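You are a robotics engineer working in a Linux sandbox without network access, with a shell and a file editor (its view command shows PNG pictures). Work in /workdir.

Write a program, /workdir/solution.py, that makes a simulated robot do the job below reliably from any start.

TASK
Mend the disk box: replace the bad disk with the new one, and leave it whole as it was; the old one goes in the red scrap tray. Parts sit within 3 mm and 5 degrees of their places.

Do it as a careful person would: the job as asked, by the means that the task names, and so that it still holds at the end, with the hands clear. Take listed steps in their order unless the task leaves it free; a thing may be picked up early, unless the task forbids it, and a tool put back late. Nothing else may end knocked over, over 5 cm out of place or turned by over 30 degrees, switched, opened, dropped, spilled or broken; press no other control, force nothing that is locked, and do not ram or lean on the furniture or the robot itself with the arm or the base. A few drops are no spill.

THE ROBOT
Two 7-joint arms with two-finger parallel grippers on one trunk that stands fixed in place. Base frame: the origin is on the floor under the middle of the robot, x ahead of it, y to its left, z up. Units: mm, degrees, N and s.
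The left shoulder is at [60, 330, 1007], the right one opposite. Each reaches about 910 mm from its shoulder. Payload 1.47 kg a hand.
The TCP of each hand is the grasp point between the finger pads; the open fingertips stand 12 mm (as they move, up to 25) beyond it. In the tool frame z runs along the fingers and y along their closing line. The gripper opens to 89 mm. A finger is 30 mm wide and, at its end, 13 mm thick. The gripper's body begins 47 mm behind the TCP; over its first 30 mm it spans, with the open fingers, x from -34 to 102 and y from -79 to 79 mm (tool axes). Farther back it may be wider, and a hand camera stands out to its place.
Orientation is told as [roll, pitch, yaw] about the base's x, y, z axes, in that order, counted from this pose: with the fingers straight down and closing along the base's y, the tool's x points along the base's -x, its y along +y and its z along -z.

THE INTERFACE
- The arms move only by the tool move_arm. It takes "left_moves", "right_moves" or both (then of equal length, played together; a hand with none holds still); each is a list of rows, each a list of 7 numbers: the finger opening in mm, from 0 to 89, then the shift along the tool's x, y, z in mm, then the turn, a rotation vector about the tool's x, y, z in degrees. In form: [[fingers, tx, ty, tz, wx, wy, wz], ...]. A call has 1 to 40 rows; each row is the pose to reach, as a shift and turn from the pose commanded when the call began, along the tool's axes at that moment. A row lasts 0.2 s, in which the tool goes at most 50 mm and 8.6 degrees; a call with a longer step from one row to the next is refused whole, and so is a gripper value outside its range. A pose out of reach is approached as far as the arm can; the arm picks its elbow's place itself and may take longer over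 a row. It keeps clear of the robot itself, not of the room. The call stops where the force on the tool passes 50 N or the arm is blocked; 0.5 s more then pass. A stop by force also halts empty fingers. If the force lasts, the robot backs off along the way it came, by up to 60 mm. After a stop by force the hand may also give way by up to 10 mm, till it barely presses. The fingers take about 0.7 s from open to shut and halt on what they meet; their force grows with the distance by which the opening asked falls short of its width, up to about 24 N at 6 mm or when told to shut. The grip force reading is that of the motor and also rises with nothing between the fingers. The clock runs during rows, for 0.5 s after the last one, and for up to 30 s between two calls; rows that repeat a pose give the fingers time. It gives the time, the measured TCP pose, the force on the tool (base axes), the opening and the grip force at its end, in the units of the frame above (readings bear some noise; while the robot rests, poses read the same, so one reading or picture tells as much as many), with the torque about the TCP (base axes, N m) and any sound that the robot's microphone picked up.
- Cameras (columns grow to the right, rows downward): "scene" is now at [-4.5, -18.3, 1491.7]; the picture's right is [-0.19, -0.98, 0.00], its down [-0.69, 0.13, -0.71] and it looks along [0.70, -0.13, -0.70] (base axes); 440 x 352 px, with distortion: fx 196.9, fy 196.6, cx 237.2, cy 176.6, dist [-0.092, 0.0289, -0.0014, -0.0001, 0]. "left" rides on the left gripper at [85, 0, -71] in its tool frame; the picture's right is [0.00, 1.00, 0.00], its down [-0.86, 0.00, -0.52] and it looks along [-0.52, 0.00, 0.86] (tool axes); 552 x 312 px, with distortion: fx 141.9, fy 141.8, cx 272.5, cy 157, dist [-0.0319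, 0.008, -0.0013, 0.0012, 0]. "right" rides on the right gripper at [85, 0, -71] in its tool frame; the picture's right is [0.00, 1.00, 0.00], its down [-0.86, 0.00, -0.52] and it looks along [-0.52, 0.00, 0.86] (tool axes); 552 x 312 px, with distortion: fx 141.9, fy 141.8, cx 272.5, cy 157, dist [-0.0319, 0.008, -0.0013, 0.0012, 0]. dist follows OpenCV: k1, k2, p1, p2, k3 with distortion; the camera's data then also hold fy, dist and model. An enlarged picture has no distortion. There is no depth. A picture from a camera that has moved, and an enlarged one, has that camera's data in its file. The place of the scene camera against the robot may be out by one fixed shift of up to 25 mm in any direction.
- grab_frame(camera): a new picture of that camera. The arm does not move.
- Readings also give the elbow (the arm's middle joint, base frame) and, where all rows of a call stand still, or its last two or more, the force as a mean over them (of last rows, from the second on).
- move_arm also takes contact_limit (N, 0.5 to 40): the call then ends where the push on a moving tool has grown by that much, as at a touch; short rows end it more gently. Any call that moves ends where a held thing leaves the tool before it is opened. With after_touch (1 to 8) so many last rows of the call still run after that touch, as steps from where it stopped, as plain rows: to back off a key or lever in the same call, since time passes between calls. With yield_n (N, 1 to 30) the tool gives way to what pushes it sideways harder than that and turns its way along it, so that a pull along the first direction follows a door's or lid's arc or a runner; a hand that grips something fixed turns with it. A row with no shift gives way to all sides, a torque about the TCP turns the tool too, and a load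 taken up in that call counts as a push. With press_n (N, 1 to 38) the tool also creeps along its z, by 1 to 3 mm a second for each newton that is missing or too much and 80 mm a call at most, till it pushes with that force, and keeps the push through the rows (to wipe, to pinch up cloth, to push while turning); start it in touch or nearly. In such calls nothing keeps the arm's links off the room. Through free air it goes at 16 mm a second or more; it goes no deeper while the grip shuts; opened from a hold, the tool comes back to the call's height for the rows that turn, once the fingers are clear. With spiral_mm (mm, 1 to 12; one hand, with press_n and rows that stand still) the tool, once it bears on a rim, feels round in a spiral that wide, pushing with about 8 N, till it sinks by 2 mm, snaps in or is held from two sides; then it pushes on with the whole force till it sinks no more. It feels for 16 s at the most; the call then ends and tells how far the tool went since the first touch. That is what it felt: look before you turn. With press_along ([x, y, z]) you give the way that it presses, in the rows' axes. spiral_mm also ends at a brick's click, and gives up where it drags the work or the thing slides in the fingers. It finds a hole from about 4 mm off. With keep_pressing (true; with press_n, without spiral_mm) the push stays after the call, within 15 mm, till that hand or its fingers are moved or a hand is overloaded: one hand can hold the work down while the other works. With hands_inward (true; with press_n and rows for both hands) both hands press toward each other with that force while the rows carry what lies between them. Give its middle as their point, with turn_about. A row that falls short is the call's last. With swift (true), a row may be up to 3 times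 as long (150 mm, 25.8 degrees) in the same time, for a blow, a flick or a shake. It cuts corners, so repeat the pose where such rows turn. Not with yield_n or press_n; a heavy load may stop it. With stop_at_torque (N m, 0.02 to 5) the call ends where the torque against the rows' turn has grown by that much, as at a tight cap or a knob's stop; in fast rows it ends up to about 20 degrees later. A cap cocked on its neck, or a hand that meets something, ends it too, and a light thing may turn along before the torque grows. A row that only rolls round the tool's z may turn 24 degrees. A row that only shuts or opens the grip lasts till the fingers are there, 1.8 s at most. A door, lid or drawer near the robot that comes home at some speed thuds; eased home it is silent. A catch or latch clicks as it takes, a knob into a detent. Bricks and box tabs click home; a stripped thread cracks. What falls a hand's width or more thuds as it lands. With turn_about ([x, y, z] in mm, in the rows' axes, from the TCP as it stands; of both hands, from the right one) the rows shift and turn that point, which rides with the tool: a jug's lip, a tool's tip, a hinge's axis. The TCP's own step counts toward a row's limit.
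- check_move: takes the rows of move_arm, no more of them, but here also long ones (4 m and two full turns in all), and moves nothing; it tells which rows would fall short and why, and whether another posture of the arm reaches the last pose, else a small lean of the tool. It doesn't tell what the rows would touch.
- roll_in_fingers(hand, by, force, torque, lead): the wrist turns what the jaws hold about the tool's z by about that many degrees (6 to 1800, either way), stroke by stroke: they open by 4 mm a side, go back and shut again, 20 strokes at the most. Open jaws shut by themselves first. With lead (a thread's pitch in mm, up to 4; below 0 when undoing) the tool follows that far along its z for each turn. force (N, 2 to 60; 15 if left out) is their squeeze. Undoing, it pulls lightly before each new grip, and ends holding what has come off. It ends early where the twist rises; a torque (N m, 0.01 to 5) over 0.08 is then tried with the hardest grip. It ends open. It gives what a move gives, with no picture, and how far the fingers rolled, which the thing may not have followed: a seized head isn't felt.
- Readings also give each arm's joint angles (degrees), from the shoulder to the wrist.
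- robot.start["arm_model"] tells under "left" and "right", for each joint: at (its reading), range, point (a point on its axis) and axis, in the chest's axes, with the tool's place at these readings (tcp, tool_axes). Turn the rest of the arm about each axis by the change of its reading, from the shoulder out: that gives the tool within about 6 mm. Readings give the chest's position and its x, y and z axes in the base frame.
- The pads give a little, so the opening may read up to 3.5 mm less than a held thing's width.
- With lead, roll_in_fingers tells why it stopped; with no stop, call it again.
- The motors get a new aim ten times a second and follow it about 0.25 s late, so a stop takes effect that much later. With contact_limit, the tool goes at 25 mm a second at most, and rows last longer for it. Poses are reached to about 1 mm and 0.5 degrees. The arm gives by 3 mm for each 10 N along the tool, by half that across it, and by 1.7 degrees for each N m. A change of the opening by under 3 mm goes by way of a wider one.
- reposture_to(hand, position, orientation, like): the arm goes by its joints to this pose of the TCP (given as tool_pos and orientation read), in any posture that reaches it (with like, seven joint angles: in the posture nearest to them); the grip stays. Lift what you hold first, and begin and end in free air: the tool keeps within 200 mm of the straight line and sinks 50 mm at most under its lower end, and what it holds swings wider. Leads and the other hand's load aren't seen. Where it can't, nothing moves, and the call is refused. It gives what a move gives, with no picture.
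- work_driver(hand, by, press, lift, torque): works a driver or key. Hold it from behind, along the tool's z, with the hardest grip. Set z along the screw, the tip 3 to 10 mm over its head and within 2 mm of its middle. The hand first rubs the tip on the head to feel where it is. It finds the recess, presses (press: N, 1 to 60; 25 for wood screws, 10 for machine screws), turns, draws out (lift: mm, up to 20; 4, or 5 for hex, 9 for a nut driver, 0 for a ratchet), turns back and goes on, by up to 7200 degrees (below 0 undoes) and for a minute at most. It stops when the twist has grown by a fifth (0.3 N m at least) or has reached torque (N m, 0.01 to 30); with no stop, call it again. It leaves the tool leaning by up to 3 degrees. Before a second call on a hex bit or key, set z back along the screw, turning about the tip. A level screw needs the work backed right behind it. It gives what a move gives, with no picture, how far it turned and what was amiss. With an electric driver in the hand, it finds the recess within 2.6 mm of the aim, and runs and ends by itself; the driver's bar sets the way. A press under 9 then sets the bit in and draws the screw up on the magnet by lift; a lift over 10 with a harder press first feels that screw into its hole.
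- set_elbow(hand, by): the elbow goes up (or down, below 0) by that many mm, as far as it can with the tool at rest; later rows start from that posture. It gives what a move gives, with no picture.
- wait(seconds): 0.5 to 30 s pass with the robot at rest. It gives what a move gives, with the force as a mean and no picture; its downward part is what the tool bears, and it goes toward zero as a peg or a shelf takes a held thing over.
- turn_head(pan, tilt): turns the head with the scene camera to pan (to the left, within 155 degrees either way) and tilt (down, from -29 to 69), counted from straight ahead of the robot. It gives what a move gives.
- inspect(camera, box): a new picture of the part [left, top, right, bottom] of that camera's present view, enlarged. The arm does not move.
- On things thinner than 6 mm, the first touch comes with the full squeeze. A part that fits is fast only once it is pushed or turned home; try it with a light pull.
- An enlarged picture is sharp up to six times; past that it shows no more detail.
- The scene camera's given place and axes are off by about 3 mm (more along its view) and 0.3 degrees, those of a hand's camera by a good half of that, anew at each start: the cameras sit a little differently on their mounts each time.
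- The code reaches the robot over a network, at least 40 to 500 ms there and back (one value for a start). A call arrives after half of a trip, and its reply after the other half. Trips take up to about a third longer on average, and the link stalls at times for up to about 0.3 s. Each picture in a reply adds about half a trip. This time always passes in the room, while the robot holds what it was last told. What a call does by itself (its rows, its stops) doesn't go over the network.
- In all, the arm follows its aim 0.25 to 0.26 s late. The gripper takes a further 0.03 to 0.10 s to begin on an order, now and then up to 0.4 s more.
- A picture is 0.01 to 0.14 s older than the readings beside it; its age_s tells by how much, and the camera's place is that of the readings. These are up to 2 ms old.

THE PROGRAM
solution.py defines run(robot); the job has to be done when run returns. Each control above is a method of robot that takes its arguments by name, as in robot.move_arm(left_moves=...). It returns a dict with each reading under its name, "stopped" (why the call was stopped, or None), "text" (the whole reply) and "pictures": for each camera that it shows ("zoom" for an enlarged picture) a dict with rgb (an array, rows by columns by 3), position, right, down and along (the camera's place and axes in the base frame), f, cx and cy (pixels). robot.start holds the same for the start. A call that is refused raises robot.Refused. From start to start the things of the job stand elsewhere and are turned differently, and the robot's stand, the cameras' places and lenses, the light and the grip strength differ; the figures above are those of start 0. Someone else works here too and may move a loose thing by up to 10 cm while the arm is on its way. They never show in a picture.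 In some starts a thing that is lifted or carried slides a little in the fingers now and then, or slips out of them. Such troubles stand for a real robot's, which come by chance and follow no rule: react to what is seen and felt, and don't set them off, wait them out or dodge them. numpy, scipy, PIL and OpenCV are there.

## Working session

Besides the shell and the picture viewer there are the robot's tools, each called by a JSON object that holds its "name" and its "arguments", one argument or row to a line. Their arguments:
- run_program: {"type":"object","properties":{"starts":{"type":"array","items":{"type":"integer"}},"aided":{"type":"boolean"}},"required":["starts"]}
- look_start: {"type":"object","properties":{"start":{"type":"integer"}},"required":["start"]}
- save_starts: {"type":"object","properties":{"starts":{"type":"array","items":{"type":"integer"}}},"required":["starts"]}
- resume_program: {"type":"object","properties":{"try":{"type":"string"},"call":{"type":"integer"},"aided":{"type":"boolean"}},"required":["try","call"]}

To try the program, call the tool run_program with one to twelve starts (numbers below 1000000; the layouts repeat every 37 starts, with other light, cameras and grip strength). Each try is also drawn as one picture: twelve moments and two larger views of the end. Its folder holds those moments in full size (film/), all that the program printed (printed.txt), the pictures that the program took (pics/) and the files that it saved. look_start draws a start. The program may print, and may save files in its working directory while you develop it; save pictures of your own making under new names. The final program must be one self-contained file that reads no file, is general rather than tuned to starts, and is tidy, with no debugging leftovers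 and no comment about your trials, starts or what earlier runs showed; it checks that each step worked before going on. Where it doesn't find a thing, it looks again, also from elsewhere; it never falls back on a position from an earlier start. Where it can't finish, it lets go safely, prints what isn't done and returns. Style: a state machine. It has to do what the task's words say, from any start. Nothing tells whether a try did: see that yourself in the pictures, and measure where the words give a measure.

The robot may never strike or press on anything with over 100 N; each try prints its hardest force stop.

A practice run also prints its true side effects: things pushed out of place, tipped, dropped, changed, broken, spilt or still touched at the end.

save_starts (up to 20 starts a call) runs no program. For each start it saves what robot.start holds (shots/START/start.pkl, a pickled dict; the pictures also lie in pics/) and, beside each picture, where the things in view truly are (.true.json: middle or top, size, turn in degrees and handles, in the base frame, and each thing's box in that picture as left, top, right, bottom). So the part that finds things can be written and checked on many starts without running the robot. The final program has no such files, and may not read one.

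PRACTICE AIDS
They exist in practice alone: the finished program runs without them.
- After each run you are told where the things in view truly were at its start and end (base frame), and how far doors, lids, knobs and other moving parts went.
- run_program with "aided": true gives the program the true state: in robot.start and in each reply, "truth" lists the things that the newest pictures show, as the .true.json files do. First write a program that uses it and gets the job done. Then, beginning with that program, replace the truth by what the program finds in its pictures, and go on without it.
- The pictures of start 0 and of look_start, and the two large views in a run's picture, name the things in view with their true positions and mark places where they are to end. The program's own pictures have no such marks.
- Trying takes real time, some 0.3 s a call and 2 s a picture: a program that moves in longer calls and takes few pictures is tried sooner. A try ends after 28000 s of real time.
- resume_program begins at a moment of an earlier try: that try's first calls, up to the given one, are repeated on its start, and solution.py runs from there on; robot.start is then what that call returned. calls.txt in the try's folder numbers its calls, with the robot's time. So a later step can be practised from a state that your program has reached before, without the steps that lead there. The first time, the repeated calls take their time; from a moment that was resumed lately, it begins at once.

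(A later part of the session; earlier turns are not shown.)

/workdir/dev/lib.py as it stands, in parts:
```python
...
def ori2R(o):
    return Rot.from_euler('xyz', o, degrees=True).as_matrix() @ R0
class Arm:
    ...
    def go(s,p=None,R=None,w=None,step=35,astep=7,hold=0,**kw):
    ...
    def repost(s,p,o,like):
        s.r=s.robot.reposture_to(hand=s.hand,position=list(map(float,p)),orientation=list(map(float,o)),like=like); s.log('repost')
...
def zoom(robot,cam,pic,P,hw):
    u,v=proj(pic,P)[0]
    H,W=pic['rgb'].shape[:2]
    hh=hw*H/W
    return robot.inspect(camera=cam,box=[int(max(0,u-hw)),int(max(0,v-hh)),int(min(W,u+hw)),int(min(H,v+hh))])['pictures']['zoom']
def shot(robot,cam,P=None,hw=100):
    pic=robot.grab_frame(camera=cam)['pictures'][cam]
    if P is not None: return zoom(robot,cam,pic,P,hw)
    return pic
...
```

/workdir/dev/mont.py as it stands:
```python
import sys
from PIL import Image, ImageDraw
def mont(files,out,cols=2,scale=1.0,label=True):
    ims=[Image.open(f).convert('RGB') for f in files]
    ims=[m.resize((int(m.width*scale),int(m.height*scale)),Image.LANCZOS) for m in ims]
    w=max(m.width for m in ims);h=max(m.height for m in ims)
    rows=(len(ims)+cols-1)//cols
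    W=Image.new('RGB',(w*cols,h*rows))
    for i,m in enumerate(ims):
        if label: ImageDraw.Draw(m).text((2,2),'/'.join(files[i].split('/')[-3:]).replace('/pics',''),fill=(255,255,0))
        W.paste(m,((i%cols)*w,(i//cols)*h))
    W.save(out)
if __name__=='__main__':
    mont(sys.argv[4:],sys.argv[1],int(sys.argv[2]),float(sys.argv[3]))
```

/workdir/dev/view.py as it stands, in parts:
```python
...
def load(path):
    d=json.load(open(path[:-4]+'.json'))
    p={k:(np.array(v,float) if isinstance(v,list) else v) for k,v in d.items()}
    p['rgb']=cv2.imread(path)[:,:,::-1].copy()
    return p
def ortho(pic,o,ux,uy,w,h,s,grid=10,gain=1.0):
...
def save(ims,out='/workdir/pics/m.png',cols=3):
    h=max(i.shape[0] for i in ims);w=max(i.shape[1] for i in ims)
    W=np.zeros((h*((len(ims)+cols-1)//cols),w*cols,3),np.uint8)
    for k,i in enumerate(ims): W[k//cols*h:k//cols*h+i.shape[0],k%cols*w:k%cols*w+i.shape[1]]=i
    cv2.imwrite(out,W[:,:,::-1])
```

{"name": "resume_program", "arguments": {
  "try": "runs/007_start0",
  "call": 118,
  "aided": true
}}

```text
start 0: the program ran to its end; ended at 249 s after 93 calls; force stops 0; side effects: none; picture: runs/008_start0/film.png
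truly, at the start (base frame, mm): new disk middle [725.0, -315.0, 818.0], turned -90.0 degrees; disk box lid middle [675.0, -180.0, 897.0], turned -90.0 degrees; scrap tray top [665.0, -22.0, 744.0], turned -90.0 degrees; green lead middle [625.0, 108.0, 743.0]; red scrap tray middle [665.0, -22.0, 760.0], turned -90.0 degrees; yellow lead middle [625.0, 200.0, 743.0]; green plug middle [748.0, 88.0, 747.0], turned -90.0 degrees; green plug middle [748.0, 128.0, 747.0], turned -90.0 degrees; disk box middle [675.0, -180.0, 806.0], turned -90.0 degrees; yellow plug middle [748.0, 178.0, 747.0], turned -90.0 degrees; purple lead middle [625.0, 294.0, 743.0]; yellow plug middle [748.0, 222.0, 747.0], turned -90.0 degrees
truly, at the end (base frame, mm): good disk middle [675.0, -156.0, 826.0], turned -90.0 degrees; new disk middle [675.0, -204.0, 826.0], turned -90.0 degrees; orange clamp bar middle [675.0, -180.0, 889.0], turned -90.0 degrees; disk box lid middle [544.0, -339.0, 778.0], turned -65.0 degrees; bad disk middle [662.0, -22.0, 754.0], turned 8.0 degrees; scrap tray top [665.0, -22.0, 744.0], turned -90.0 degrees; disk box middle [675.0, -180.0, 806.0], turned -90.0 degrees; leaflet middle [889.0, -220.0, 873.0], turned -90.0 degrees; red scrap tray middle [665.0, -22.0, 760.0], turned -90.0 degrees; green lead middle [625.0, 108.0, 743.0]; purple lead middle [625.0, 294.0, 743.0]; yellow plug middle [748.0, 178.0, 747.0], turned -90.0 degrees
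8.9] [0.0, 0.3, -90.1] F [0.1, -0.5, -0.5] T [0.0, 0.02, 0.01] w 0.0 19.6 j [1, 34, 17, 73, -10, 73, -70] None t 238.4 []
go [ 675.1 -179.8  946.9] -> [675.2, -179.8, 946.8] [0.0, 0.3, -90.1] F [0.3, -0.6, 0.2] T [0.0, -0.02, -0.02] w 0.0 19.6 j [1, 34, 17, 73, -10, 73, -70] None t 239.6 []
go [ 675.2 -179.8  944.8] -> [675.1, -179.6, 945.0] [0.0, 0.3, -90.1] F [-0.8, -0.4, -0.2] T [0.02, 0.0, -0.03] w 0.0 19.1 j [1, 35, 17, 73, -10, 73, -70] None t 240.9 []
go [ 675.1 -179.6  943. ] -> [675.0, -179.7, 942.8] [0.0, 0.3, -90.1] F [-0.2, 0.3, -0.9] T [-0.02, 0.01, -0.01] w 0.0 19.2 j [1, 35, 17, 73, -10, 72, -70] None t 242.1 []
go [ 675.  -179.7  940.8] -> [675.2, -179.6, 941.0] [0.0, 0.3, -90.1] F [-0.3, 0.4, 0.3] T [-0.02, 0.04, -0.01] w 0.0 18.9 j [1, 35, 17, 74, -10, 72, -70] None t 243.3 []
go [ 675.2 -179.6  939. ] -> [675.1, -179.6, 939.0] [0.0, 0.3, -90.1] F [0.0, 1.0, -0.1] T [-0.01, 0.0, 0.01] w 0.0 19.8 j [1, 35, 17, 74, -10, 72, -70] None t 244.6 []
go [ 675.1 -179.6  937. ] -> [675.3, -179.7, 937.0] [0.0, 0.3, -90.1] F [-0.6, 0.1, 0.1] T [-0.04, 0.01, 0.0] w 0.0 19.4 j [1, 35, 17, 74, -10, 71, -70] None t 245.8 []
go [ 675.3 -179.7  937. ] -> [674.5, -179.7, 936.7] [0.1, 0.3, -90.1] F [0.4, -0.2, 0.3] T [0.0, -0.03, -0.05] w 44.8 0.0 j [1, 34, 17, 74, -10, 71, -70] None t 247.7 []
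go [ 674.5 -179.7  996.7] -> [674.5, -180.1, 997.7] [0.1, 0.3, -90.1] F [0.2, 0.0, 0.6] T [0.0, -0.03, 0.0] w 44.8 0.0 j [2, 34, 17, 65, -9, 81, -71] None t 248.8 []
    {'name': 'good disk', 'centre': [675.0, -156.0, 826.0], 'size': [20.0, 102.0, 147.0], 'yaw': -90.0, 'tilt': 0, 'foot_top_z': [752.0, 899.0]}
    {'name': 'new disk', 'centre': [675.0, -204.0, 826.0], 'size': [20.0, 102.0, 147.0], 'yaw': -90.0, 'tilt': 0, 'foot_top_z': [752.0, 899.0]}
    {'name': 'orange clamp bar', 'centre': [675.0, -180.0, 889.0], 'size': [104.0, 22.0, 48.0], 'yaw': -90.0, 'tilt': 0, 'foot_top_z': [865.0, 913.0]}
    {'name': 'disk box lid', 'centre': [544.0, -339.0, 778.0], 'size': [117.0, 128.0, 76.0], 'yaw': -65.0, 'tilt': 0, 'foot_top_z': [740.0, 815.0]}
    {'name': 'bad disk', 'centre': [662.0, -22.0, 754.0], 'size': [20.0, 102.0, 147.0], 'yaw': 8.0, 'tilt': 90, 'foot_top_z': [744.0, 764.0]}
    {'name': 'disk box', 'centre': [675.0, -180.0, 806.0], 'size': [116.0, 129.0, 132.0], 'yaw': -90.0, 'tilt': 0, 'foot_top_z': [740.0, 872.0]}
    {'name': 'leaflet', 'centre': [889.0, -220.0, 873.0], 'size': [420.0, 193.0, 265.0], 'yaw': -90.0, 'tilt': 0, 'foot_top_z': [740.0, 1005.0]}
```

```bash
cd /workdir; grep -v "'name'" runs/008_start0/printed.txt | sed -e 's/ j \[[^]]*\]//' -e 's/^go \[[^]]*\] -> //' -e 's/None t [0-9.]*//' -e 's/ T \[[^]]*\]//' | cut -c1-170 | sed -n '1,58p'; python3 dev/mont.py pics/m.png 3 1.0 $(ls runs/008_start0/pics/*zoom.png | tail -6)
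```

```text
[665.4, -313.7, 1031.0] [0.1, -20.2, 0.1] F [0.2, 0.2, -0.1] w 59.7 0.0  []
repost -> [660.4, -315.4, 1029.3] [-0.2, -15.0, 0.3] F [-0.2, -1.1, -0.4] w 59.7 0.1  []
[720.0, -314.4, 930.1] [0.3, -15.1, -0.2] F [0.4, -0.3, 0.4] w 44.9 0.0  []
[719.2, -315.4, 894.7] [-0.1, -14.7, -0.1] F [-0.1, 1.1, -0.5] w 44.9 0.0  []
[719.1, -314.6, 893.6] [-0.2, -15.2, -0.1] F [0.8, -0.2, 0.7] w 44.9 0.0  []
[719.1, -314.7, 893.9] [-0.2, -15.3, -0.1] F [0.0, -0.2, 0.5] w 20.2 24.2  []
[719.3, -315.0, 953.6] [-0.2, -15.2, -0.1] F [-0.4, -0.5, -4.0] w 20.2 23.7  []
[700.5, -316.1, 1036.7] [0.2, -15.0, 0.1] F [-0.4, -0.3, -3.5] w 20.2 24.4  []
[669.8, -204.2, 1033.0] [0.2, -15.0, 0.0] F [0.4, -1.0, -3.9] w 20.2 23.7  []
[668.3, -203.0, 1030.3] [0.0, -14.9, 0.1] F [0.7, -0.4, -4.0] w 20.2 24.3  []
[669.1, -204.8, 929.5] [0.0, -14.9, 0.1] F [1.0, 0.8, -4.4] w 20.2 23.8  []
[668.4, -204.1, 924.7] [0.0, -15.3, -0.4] F [-0.4, -0.7, -3.8] w 20.2 23.0  []
[668.7, -204.3, 923.0] [0.0, -15.3, -0.4] F [-0.7, 0.4, -4.4] w 20.2 23.7  []
[668.5, -204.1, 920.8] [0.0, -15.3, -0.4] F [-0.3, 0.3, -3.4] w 20.2 23.7  []
[668.6, -204.3, 919.5] [0.0, -15.3, -0.4] F [0.0, -0.1, -4.1] w 20.2 23.9  []
[668.9, -204.3, 917.2] [0.0, -15.3, -0.4] F [0.1, 0.2, -3.2] w 20.2 23.0  []
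[669.1, -204.2, 914.9] [0.0, -15.3, -0.4] F [1.0, -0.6, -3.6] w 20.2 24.0  []
[668.7, -204.1, 913.3] [-0.1, -15.3, -0.4] F [-0.2, -0.5, -4.3] w 20.2 23.5  []
[668.6, -204.2, 911.6] [0.0, -15.3, -0.4] F [-0.5, -0.6, -4.7] w 20.2 24.3  []
[669.1, -204.2, 909.1] [-0.1, -15.3, -0.4] F [-0.3, -1.2, -3.1] w 20.2 24.0  []
[669.0, -204.4, 907.7] [-0.1, -15.3, -0.4] F [0.2, 1.8, -4.6] w 20.2 23.6  []
[668.7, -204.1, 905.5] [-0.1, -15.3, -0.4] F [-0.2, -0.2, -3.8] w 20.2 24.2  []
[668.9, -204.1, 904.1] [-0.1, -15.3, -0.4] F [-0.1, 0.5, -4.1] w 20.2 23.5  []
[669.1, -204.1, 902.1] [-0.1, -15.2, -0.3] F [-0.6, 0.4, -3.0] w 20.2 23.9  []
[669.0, -204.1, 901.9] [-0.1, -15.3, -0.3] F [0.3, 0.2, 1.3] w 20.2 23.4  []
[669.1, -204.0, 901.0] [-0.1, -15.3, -0.3] F [2.8, -0.5, 3.2] w 20.2 23.9  ['heard: snap']
[669.2, -204.0, 901.0] [-0.1, -15.3, -0.3] F [0.2, 0.3, 0.5] w 44.6 0.1  []
[668.5, -204.3, 978.1] [-0.1, -15.4, -0.3] F [0.1, 0.4, 1.1] w 44.6 0.2  []
[500.3, -169.3, 980.6] [-0.4, -0.3, -89.9] F [-0.1, -0.5, -0.3] w 44.6 0.1  []
[500.7, -169.6, 850.4] [0.0, 0.4, -89.8] F [-0.3, 1.4, 0.7] w 44.6 0.0  []
[499.7, -170.2, 801.2] [0.1, -0.2, -90.3] F [0.8, 0.1, -0.5] w 44.6 0.1  []
[499.3, -169.8, 799.7] [0.1, -0.3, -90.3] F [0.0, 0.4, -0.4] w 44.6 0.0  []
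[499.4, -169.8, 799.5] [0.1, -0.3, -89.7] F [-0.3, 0.0, -0.3] w 21.8 24.0  []
[500.3, -170.6, 970.4] [0.0, 0.4, -90.2] F [-0.3, -0.2, -0.4] w 21.8 23.5  []
[674.0, -180.7, 971.3] [0.1, -0.2, -90.1] F [0.4, 0.3, 0.5] w 21.8 23.9  []
[674.9, -179.3, 944.2] [-0.2, 0.2, -90.1] F [-0.1, -0.4, 0.2] w 21.8 23.9  []
[674.9, -180.4, 940.4] [0.2, 0.1, -90.1] F [0.1, -0.4, -1.1] w 21.8 23.5  []
[674.9, -180.1, 938.2] [0.2, 0.1, -90.1] F [-0.2, -0.5, -1.1] w 21.8 24.0  []
[675.1, -180.3, 936.3] [0.2, 0.1, -90.1] F [-0.1, -0.7, 0.0] w 21.8 23.9  []
[674.8, -180.3, 934.1] [0.2, 0.1, -90.1] F [-0.3, 0.0, -0.1] w 21.8 23.9  []
[674.9, -180.3, 931.9] [0.2, 0.1, -90.1] F [-0.8, 0.0, 0.4] w 21.8 23.8  []
[675.1, -180.3, 930.8] [0.2, 0.1, -90.1] F [0.1, -0.4, 0.0] w 21.8 23.5  []
[674.8, -180.3, 928.6] [0.2, 0.1, -90.1] F [-0.6, -0.1, -0.5] w 21.8 23.2  []
[675.2, -180.7, 926.6] [0.2, 0.0, -90.1] F [0.3, -0.6, -1.1] w 21.8 23.9  []
[675.3, -180.5, 925.6] [0.2, -0.1, -90.0] F [-1.3, -2.4, 2.0] w 21.8 23.4  []
[674.9, -180.6, 924.6] [0.1, -0.2, -90.0] F [-3.6, -3.4, 3.6] w 21.8 23.6  ['heard: snap']
[674.9, -180.6, 924.6] [0.2, -0.2, -90.0] F [-3.4, -3.0, 5.0] w 21.8 24.3  []
[674.9, -180.6, 924.6] [0.2, -0.2, -90.0] F [-4.8, -3.6, 8.9] w 21.8 23.7  []
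[675.0, -180.6, 924.6] [0.2, -0.2, -90.0] F [-6.7, -3.4, 10.6] w 21.8 23.9  []
[675.0, -180.6, 924.6] [0.3, -0.2, -90.0] F [-5.4, -2.9, 13.3] w 21.8 23.6  []
[675.0, -180.6, 924.6] [0.4, -0.1, -90.1] F [-7.4, -3.8, 16.7] w 21.8 23.7  []
[675.9, -181.0, 924.6] [0.4, -0.2, -90.0] F [-0.4, -0.4, 0.6] w 45.2 0.1  []
[675.4, -180.7, 971.6] [0.0, -0.1, -90.0] F [-0.3, -0.7, 0.0] w 45.2 0.1  []
[520.9, -330.3, 979.0] [0.2, 0.0, -89.9] F [0.8, -0.4, 0.0] w 45.2 0.1  []
[520.6, -330.6, 827.4] [-0.2, -0.1, -89.9] F [0.0, -0.6, 0.7] w 45.2 0.0  []
[521.7, -329.6, 826.2] [-0.2, -0.1, -89.9] F [-0.1, -0.1, 0.6] w 45.2 0.1  []
[521.4, -329.6, 825.9] [-0.2, -0.1, -89.9] F [-0.1, -0.4, 0.5] w 18.0 23.9  []
[521.1, -330.7, 994.3] [1.0, -0.1, -89.9] F [-1.0, 1.1, 0.9] w 0.0 19.5 stopped in row 6 (right hand): the held thing left the tool; the commanded pose is now the measure
```

View /workdir/pics/m.png

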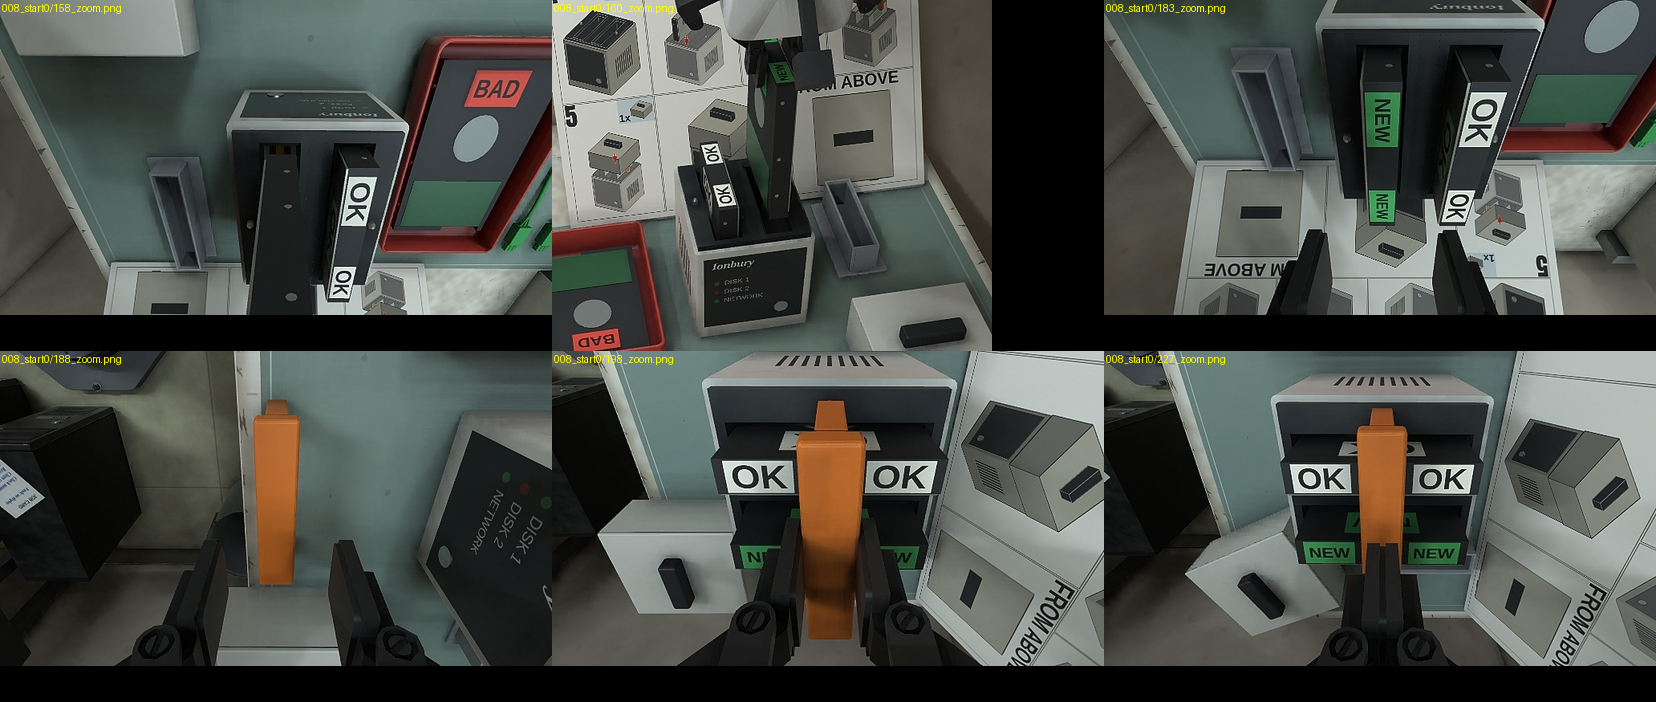

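```bash
cd /workdir/dev; cat > m1.py <<'EOF'
from view import *
R='/workdir/runs/'
X=[1,0,0];Y=[0,1,0];Z=[0,0,1];mY=[0,-1,0]
ims=[ortho(load(R+'005_start0/pics/006_zoom.png'),[675,-180,919],mY,X,150,150,4,gain=1.3),
ortho(load(R+'007_start0/pics/136_zoom.png'),[675,-180,872],mY,X,150,150,4,gain=1.8),
ortho(load(R+'005_start0/pics/042_zoom.png'),[675,-180,899],mY,X,150,150,4,gain=1.3),
ortho(load(R+'006_start0/pics/069_zoom.png'),[490,-170,960],mY,Z,150,100,4,gain=1.3),
ortho(load(R+'004_start0/pics/013_zoom.png'),[612,-180,820],mY,Z,150,170,3.5,gain=1.3),
ortho(load(R+'007_start0/pics/139_zoom.png'),[725,-315,892],mY,X,150,150,4,gain=1.5),
]
save(ims)
EOF
python3 m1.py
```

```text
(no output)
```

View /workdir/pics/m.png

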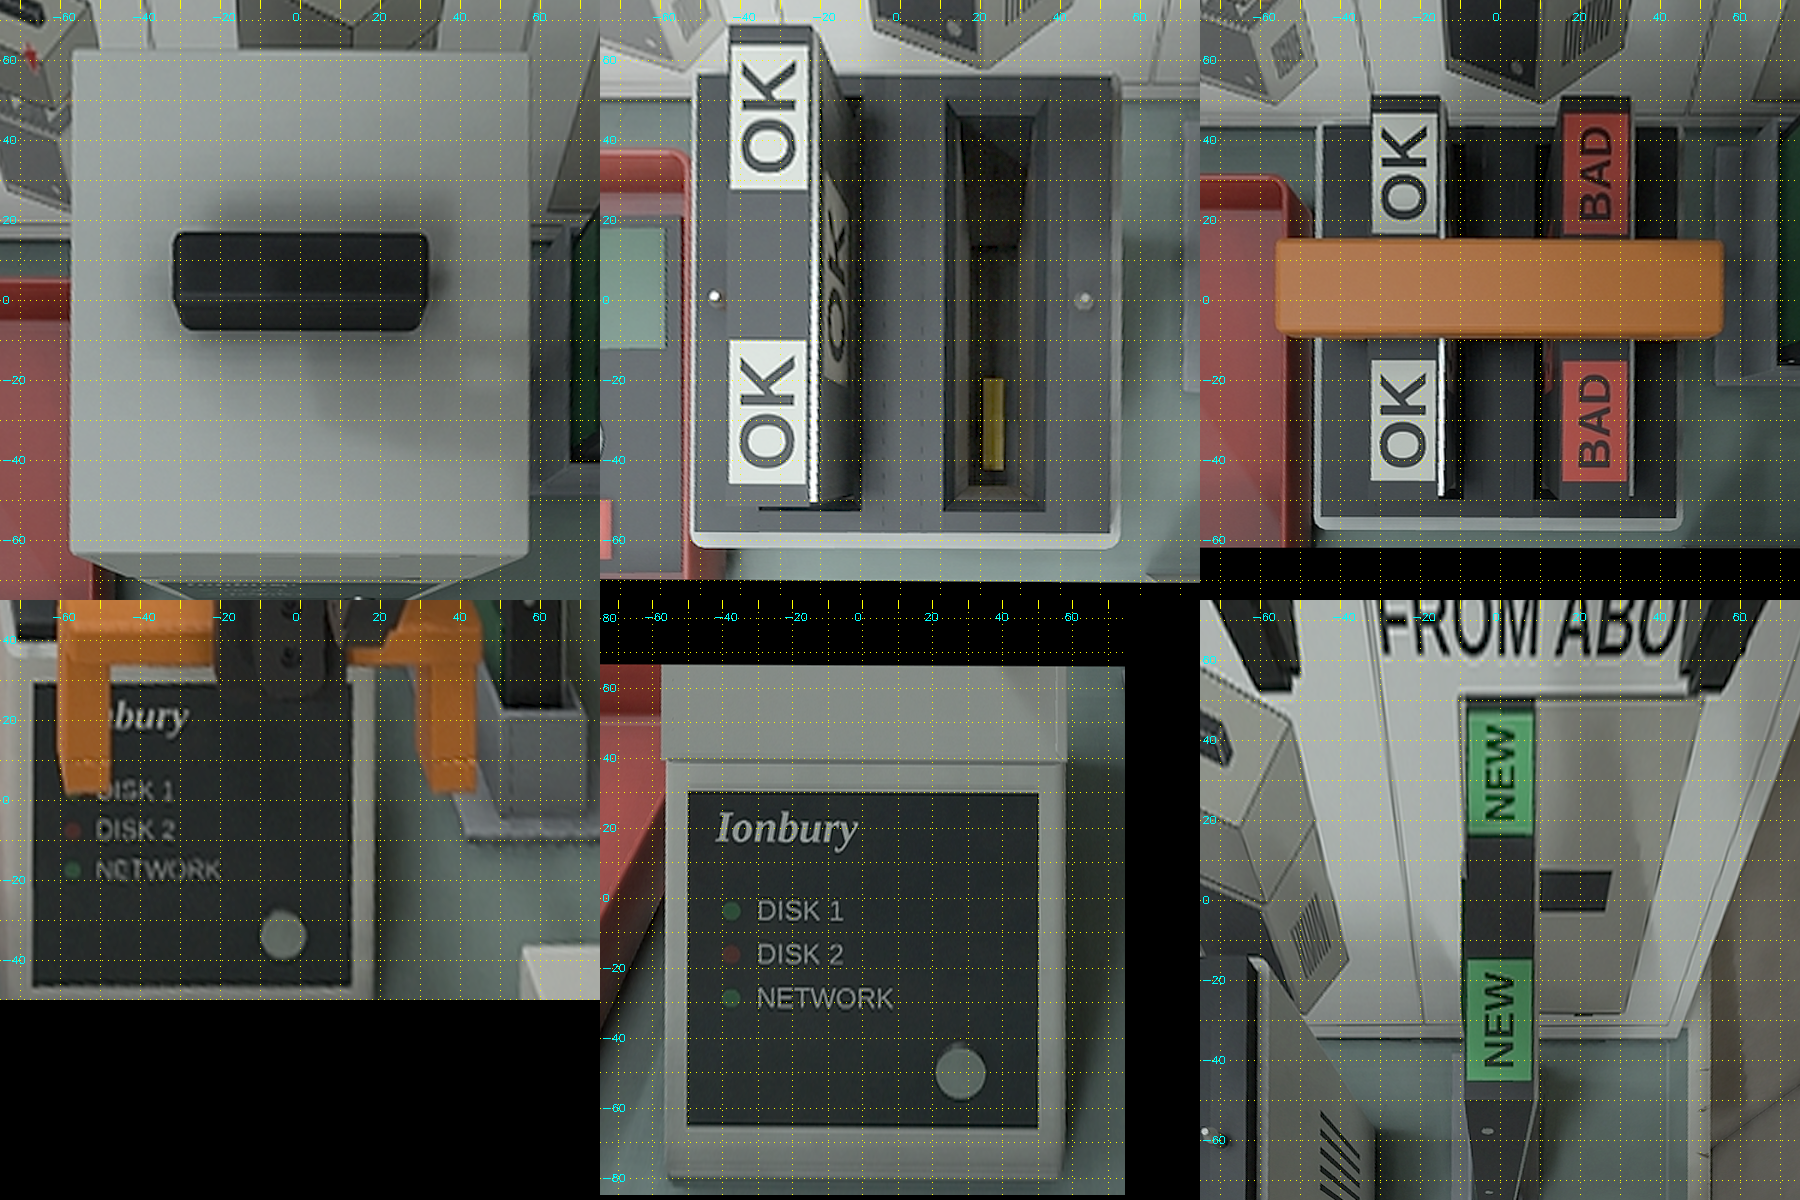

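```bash
cd /workdir; ls -l --time-style=full-iso runs/; grep "left the tool" runs/008_start0/printed.txt; cat runs/008_start0/pics/227_zoom.json; echo; cat runs/008_start0/pics/226_right.json; cd dev; cat > m2.py <<'EOF'
from view import *
im=cv2.imread('/workdir/runs/008_start0/pics/188_zoom.png')[100:200,0:90]
im=cv2.resize(cv2.rotate(im,cv2.ROTATE_180),None,fx=5,fy=5,interpolation=cv2.INTER_CUBIC)
cv2.imwrite('/workdir/pics/m.png',im)
EOF
python3 m2.py
```

```text
total 28
drwxr-xr-x 3 agent agent 4096 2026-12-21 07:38:05.210162085 +0000 002_start1
drwxr-xr-x 4 agent agent 4096 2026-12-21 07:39:15.810164518 +0000 003_start0
drwxr-xr-x 4 agent agent 4096 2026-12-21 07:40:21.410166779 +0000 004_start0
drwxr-xr-x 4 agent agent 4096 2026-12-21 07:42:59.070172213 +0000 005_start0
drwxr-xr-x 4 agent agent 4096 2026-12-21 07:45:49.790178096 +0000 006_start0
drwxr-xr-x 4 agent agent 4096 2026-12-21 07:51:24.338189626 +0000 007_start0
drwxr-xr-x 4 agent agent 4096 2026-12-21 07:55:52.510198869 +0000 008_start0
go [ 521. -330. 1012.] -> [521.1, -330.7, 994.3] [1.0, -0.1, -89.9] F [-1.0, 1.1, 0.9] T [0.04, -0.02, 0.02] w 0.0 19.5 j [-13, -3, 12, 116, 0, 66, -90] stopped in row 6 (right hand): the held thing left the tool; the commanded pose is now the measured one t 222.3 ['stopped in row 6 (right hand): the held thing left the tool; the commanded pose is now the measured one']
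{"position": [675.4, -95.1, 1036.3], "right": [1.0, -0.0017, -0.0008], "down": [-0.001, -0.8591, 0.5119], "along": [-0.0015, -0.5119, -0.8591], "f": 292.9, "cx": 278.1, "cy": 161.9, "age_s": 0.138}
{"position": [675.4, -95.1, 1036.3], "right": [1.0, -0.0017, -0.0009], "down": [-0.001, -0.8591, 0.5119], "along": [-0.0017, -0.5119, -0.8591], "f": 141.9, "cx": 272.5, "cy": 157.0, "fy": 141.8, "dist": [-0.0319, 0.008, -0.0013, 0.0012, 0], "model": "radial", "age_s": 0.114}
```

View /workdir/pics/m.png

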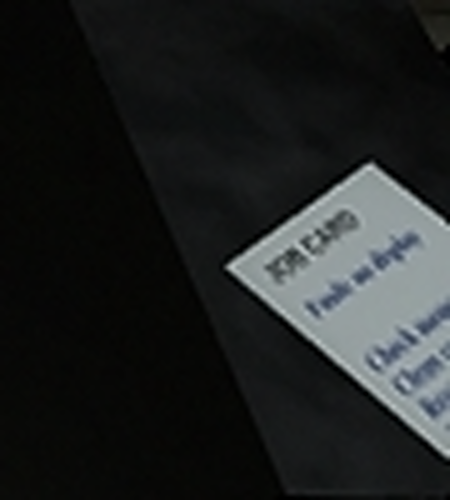

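```bash
cd /workdir; cat dev/lib.py > solution.py; cat >> solution.py <<'EOF'
def run(robot):
    L=Arm(robot,'left'); A=Arm(robot,'right')
    L.go([380,380,1130],ori2R([0,0,-20]))
    A.repost([540,-240,1150],[0,-15,0],[5,0,10,90,-5,70,-165])
    r=robot.grab_frame(camera='right')
    lid=[t for t in r['truth'] if t['name']=='disk box lid'][0]
    b=np.array(lid['centre']); b[2]=740
    s=robot.grab_frame(camera='scene')['pictures']['scene']
    zoom(robot,'scene',s,b+[-30,0,60],90)
    A.go(b+[-110,0,290],ori2R([0,-25,0]),hold=1)
    shot(robot,'right',b+[-40,0,140],110)
    A.go(b+[-20,0,280],ori2R([0,0,-10]),hold=1)
    shot(robot,'right',b+[0,0,179],125)
    A.go(b+[-10,0,250],ori2R([0,0,-90]),hold=1)
    shot(robot,'right',b+[0,0,179],135)
    A.go(b+[50-20,-135,215],ori2R([0,-20,0]),hold=1)
    shot(robot,'right',b+[50,-135,150],120)
EOF
```

```text
(no output)
```

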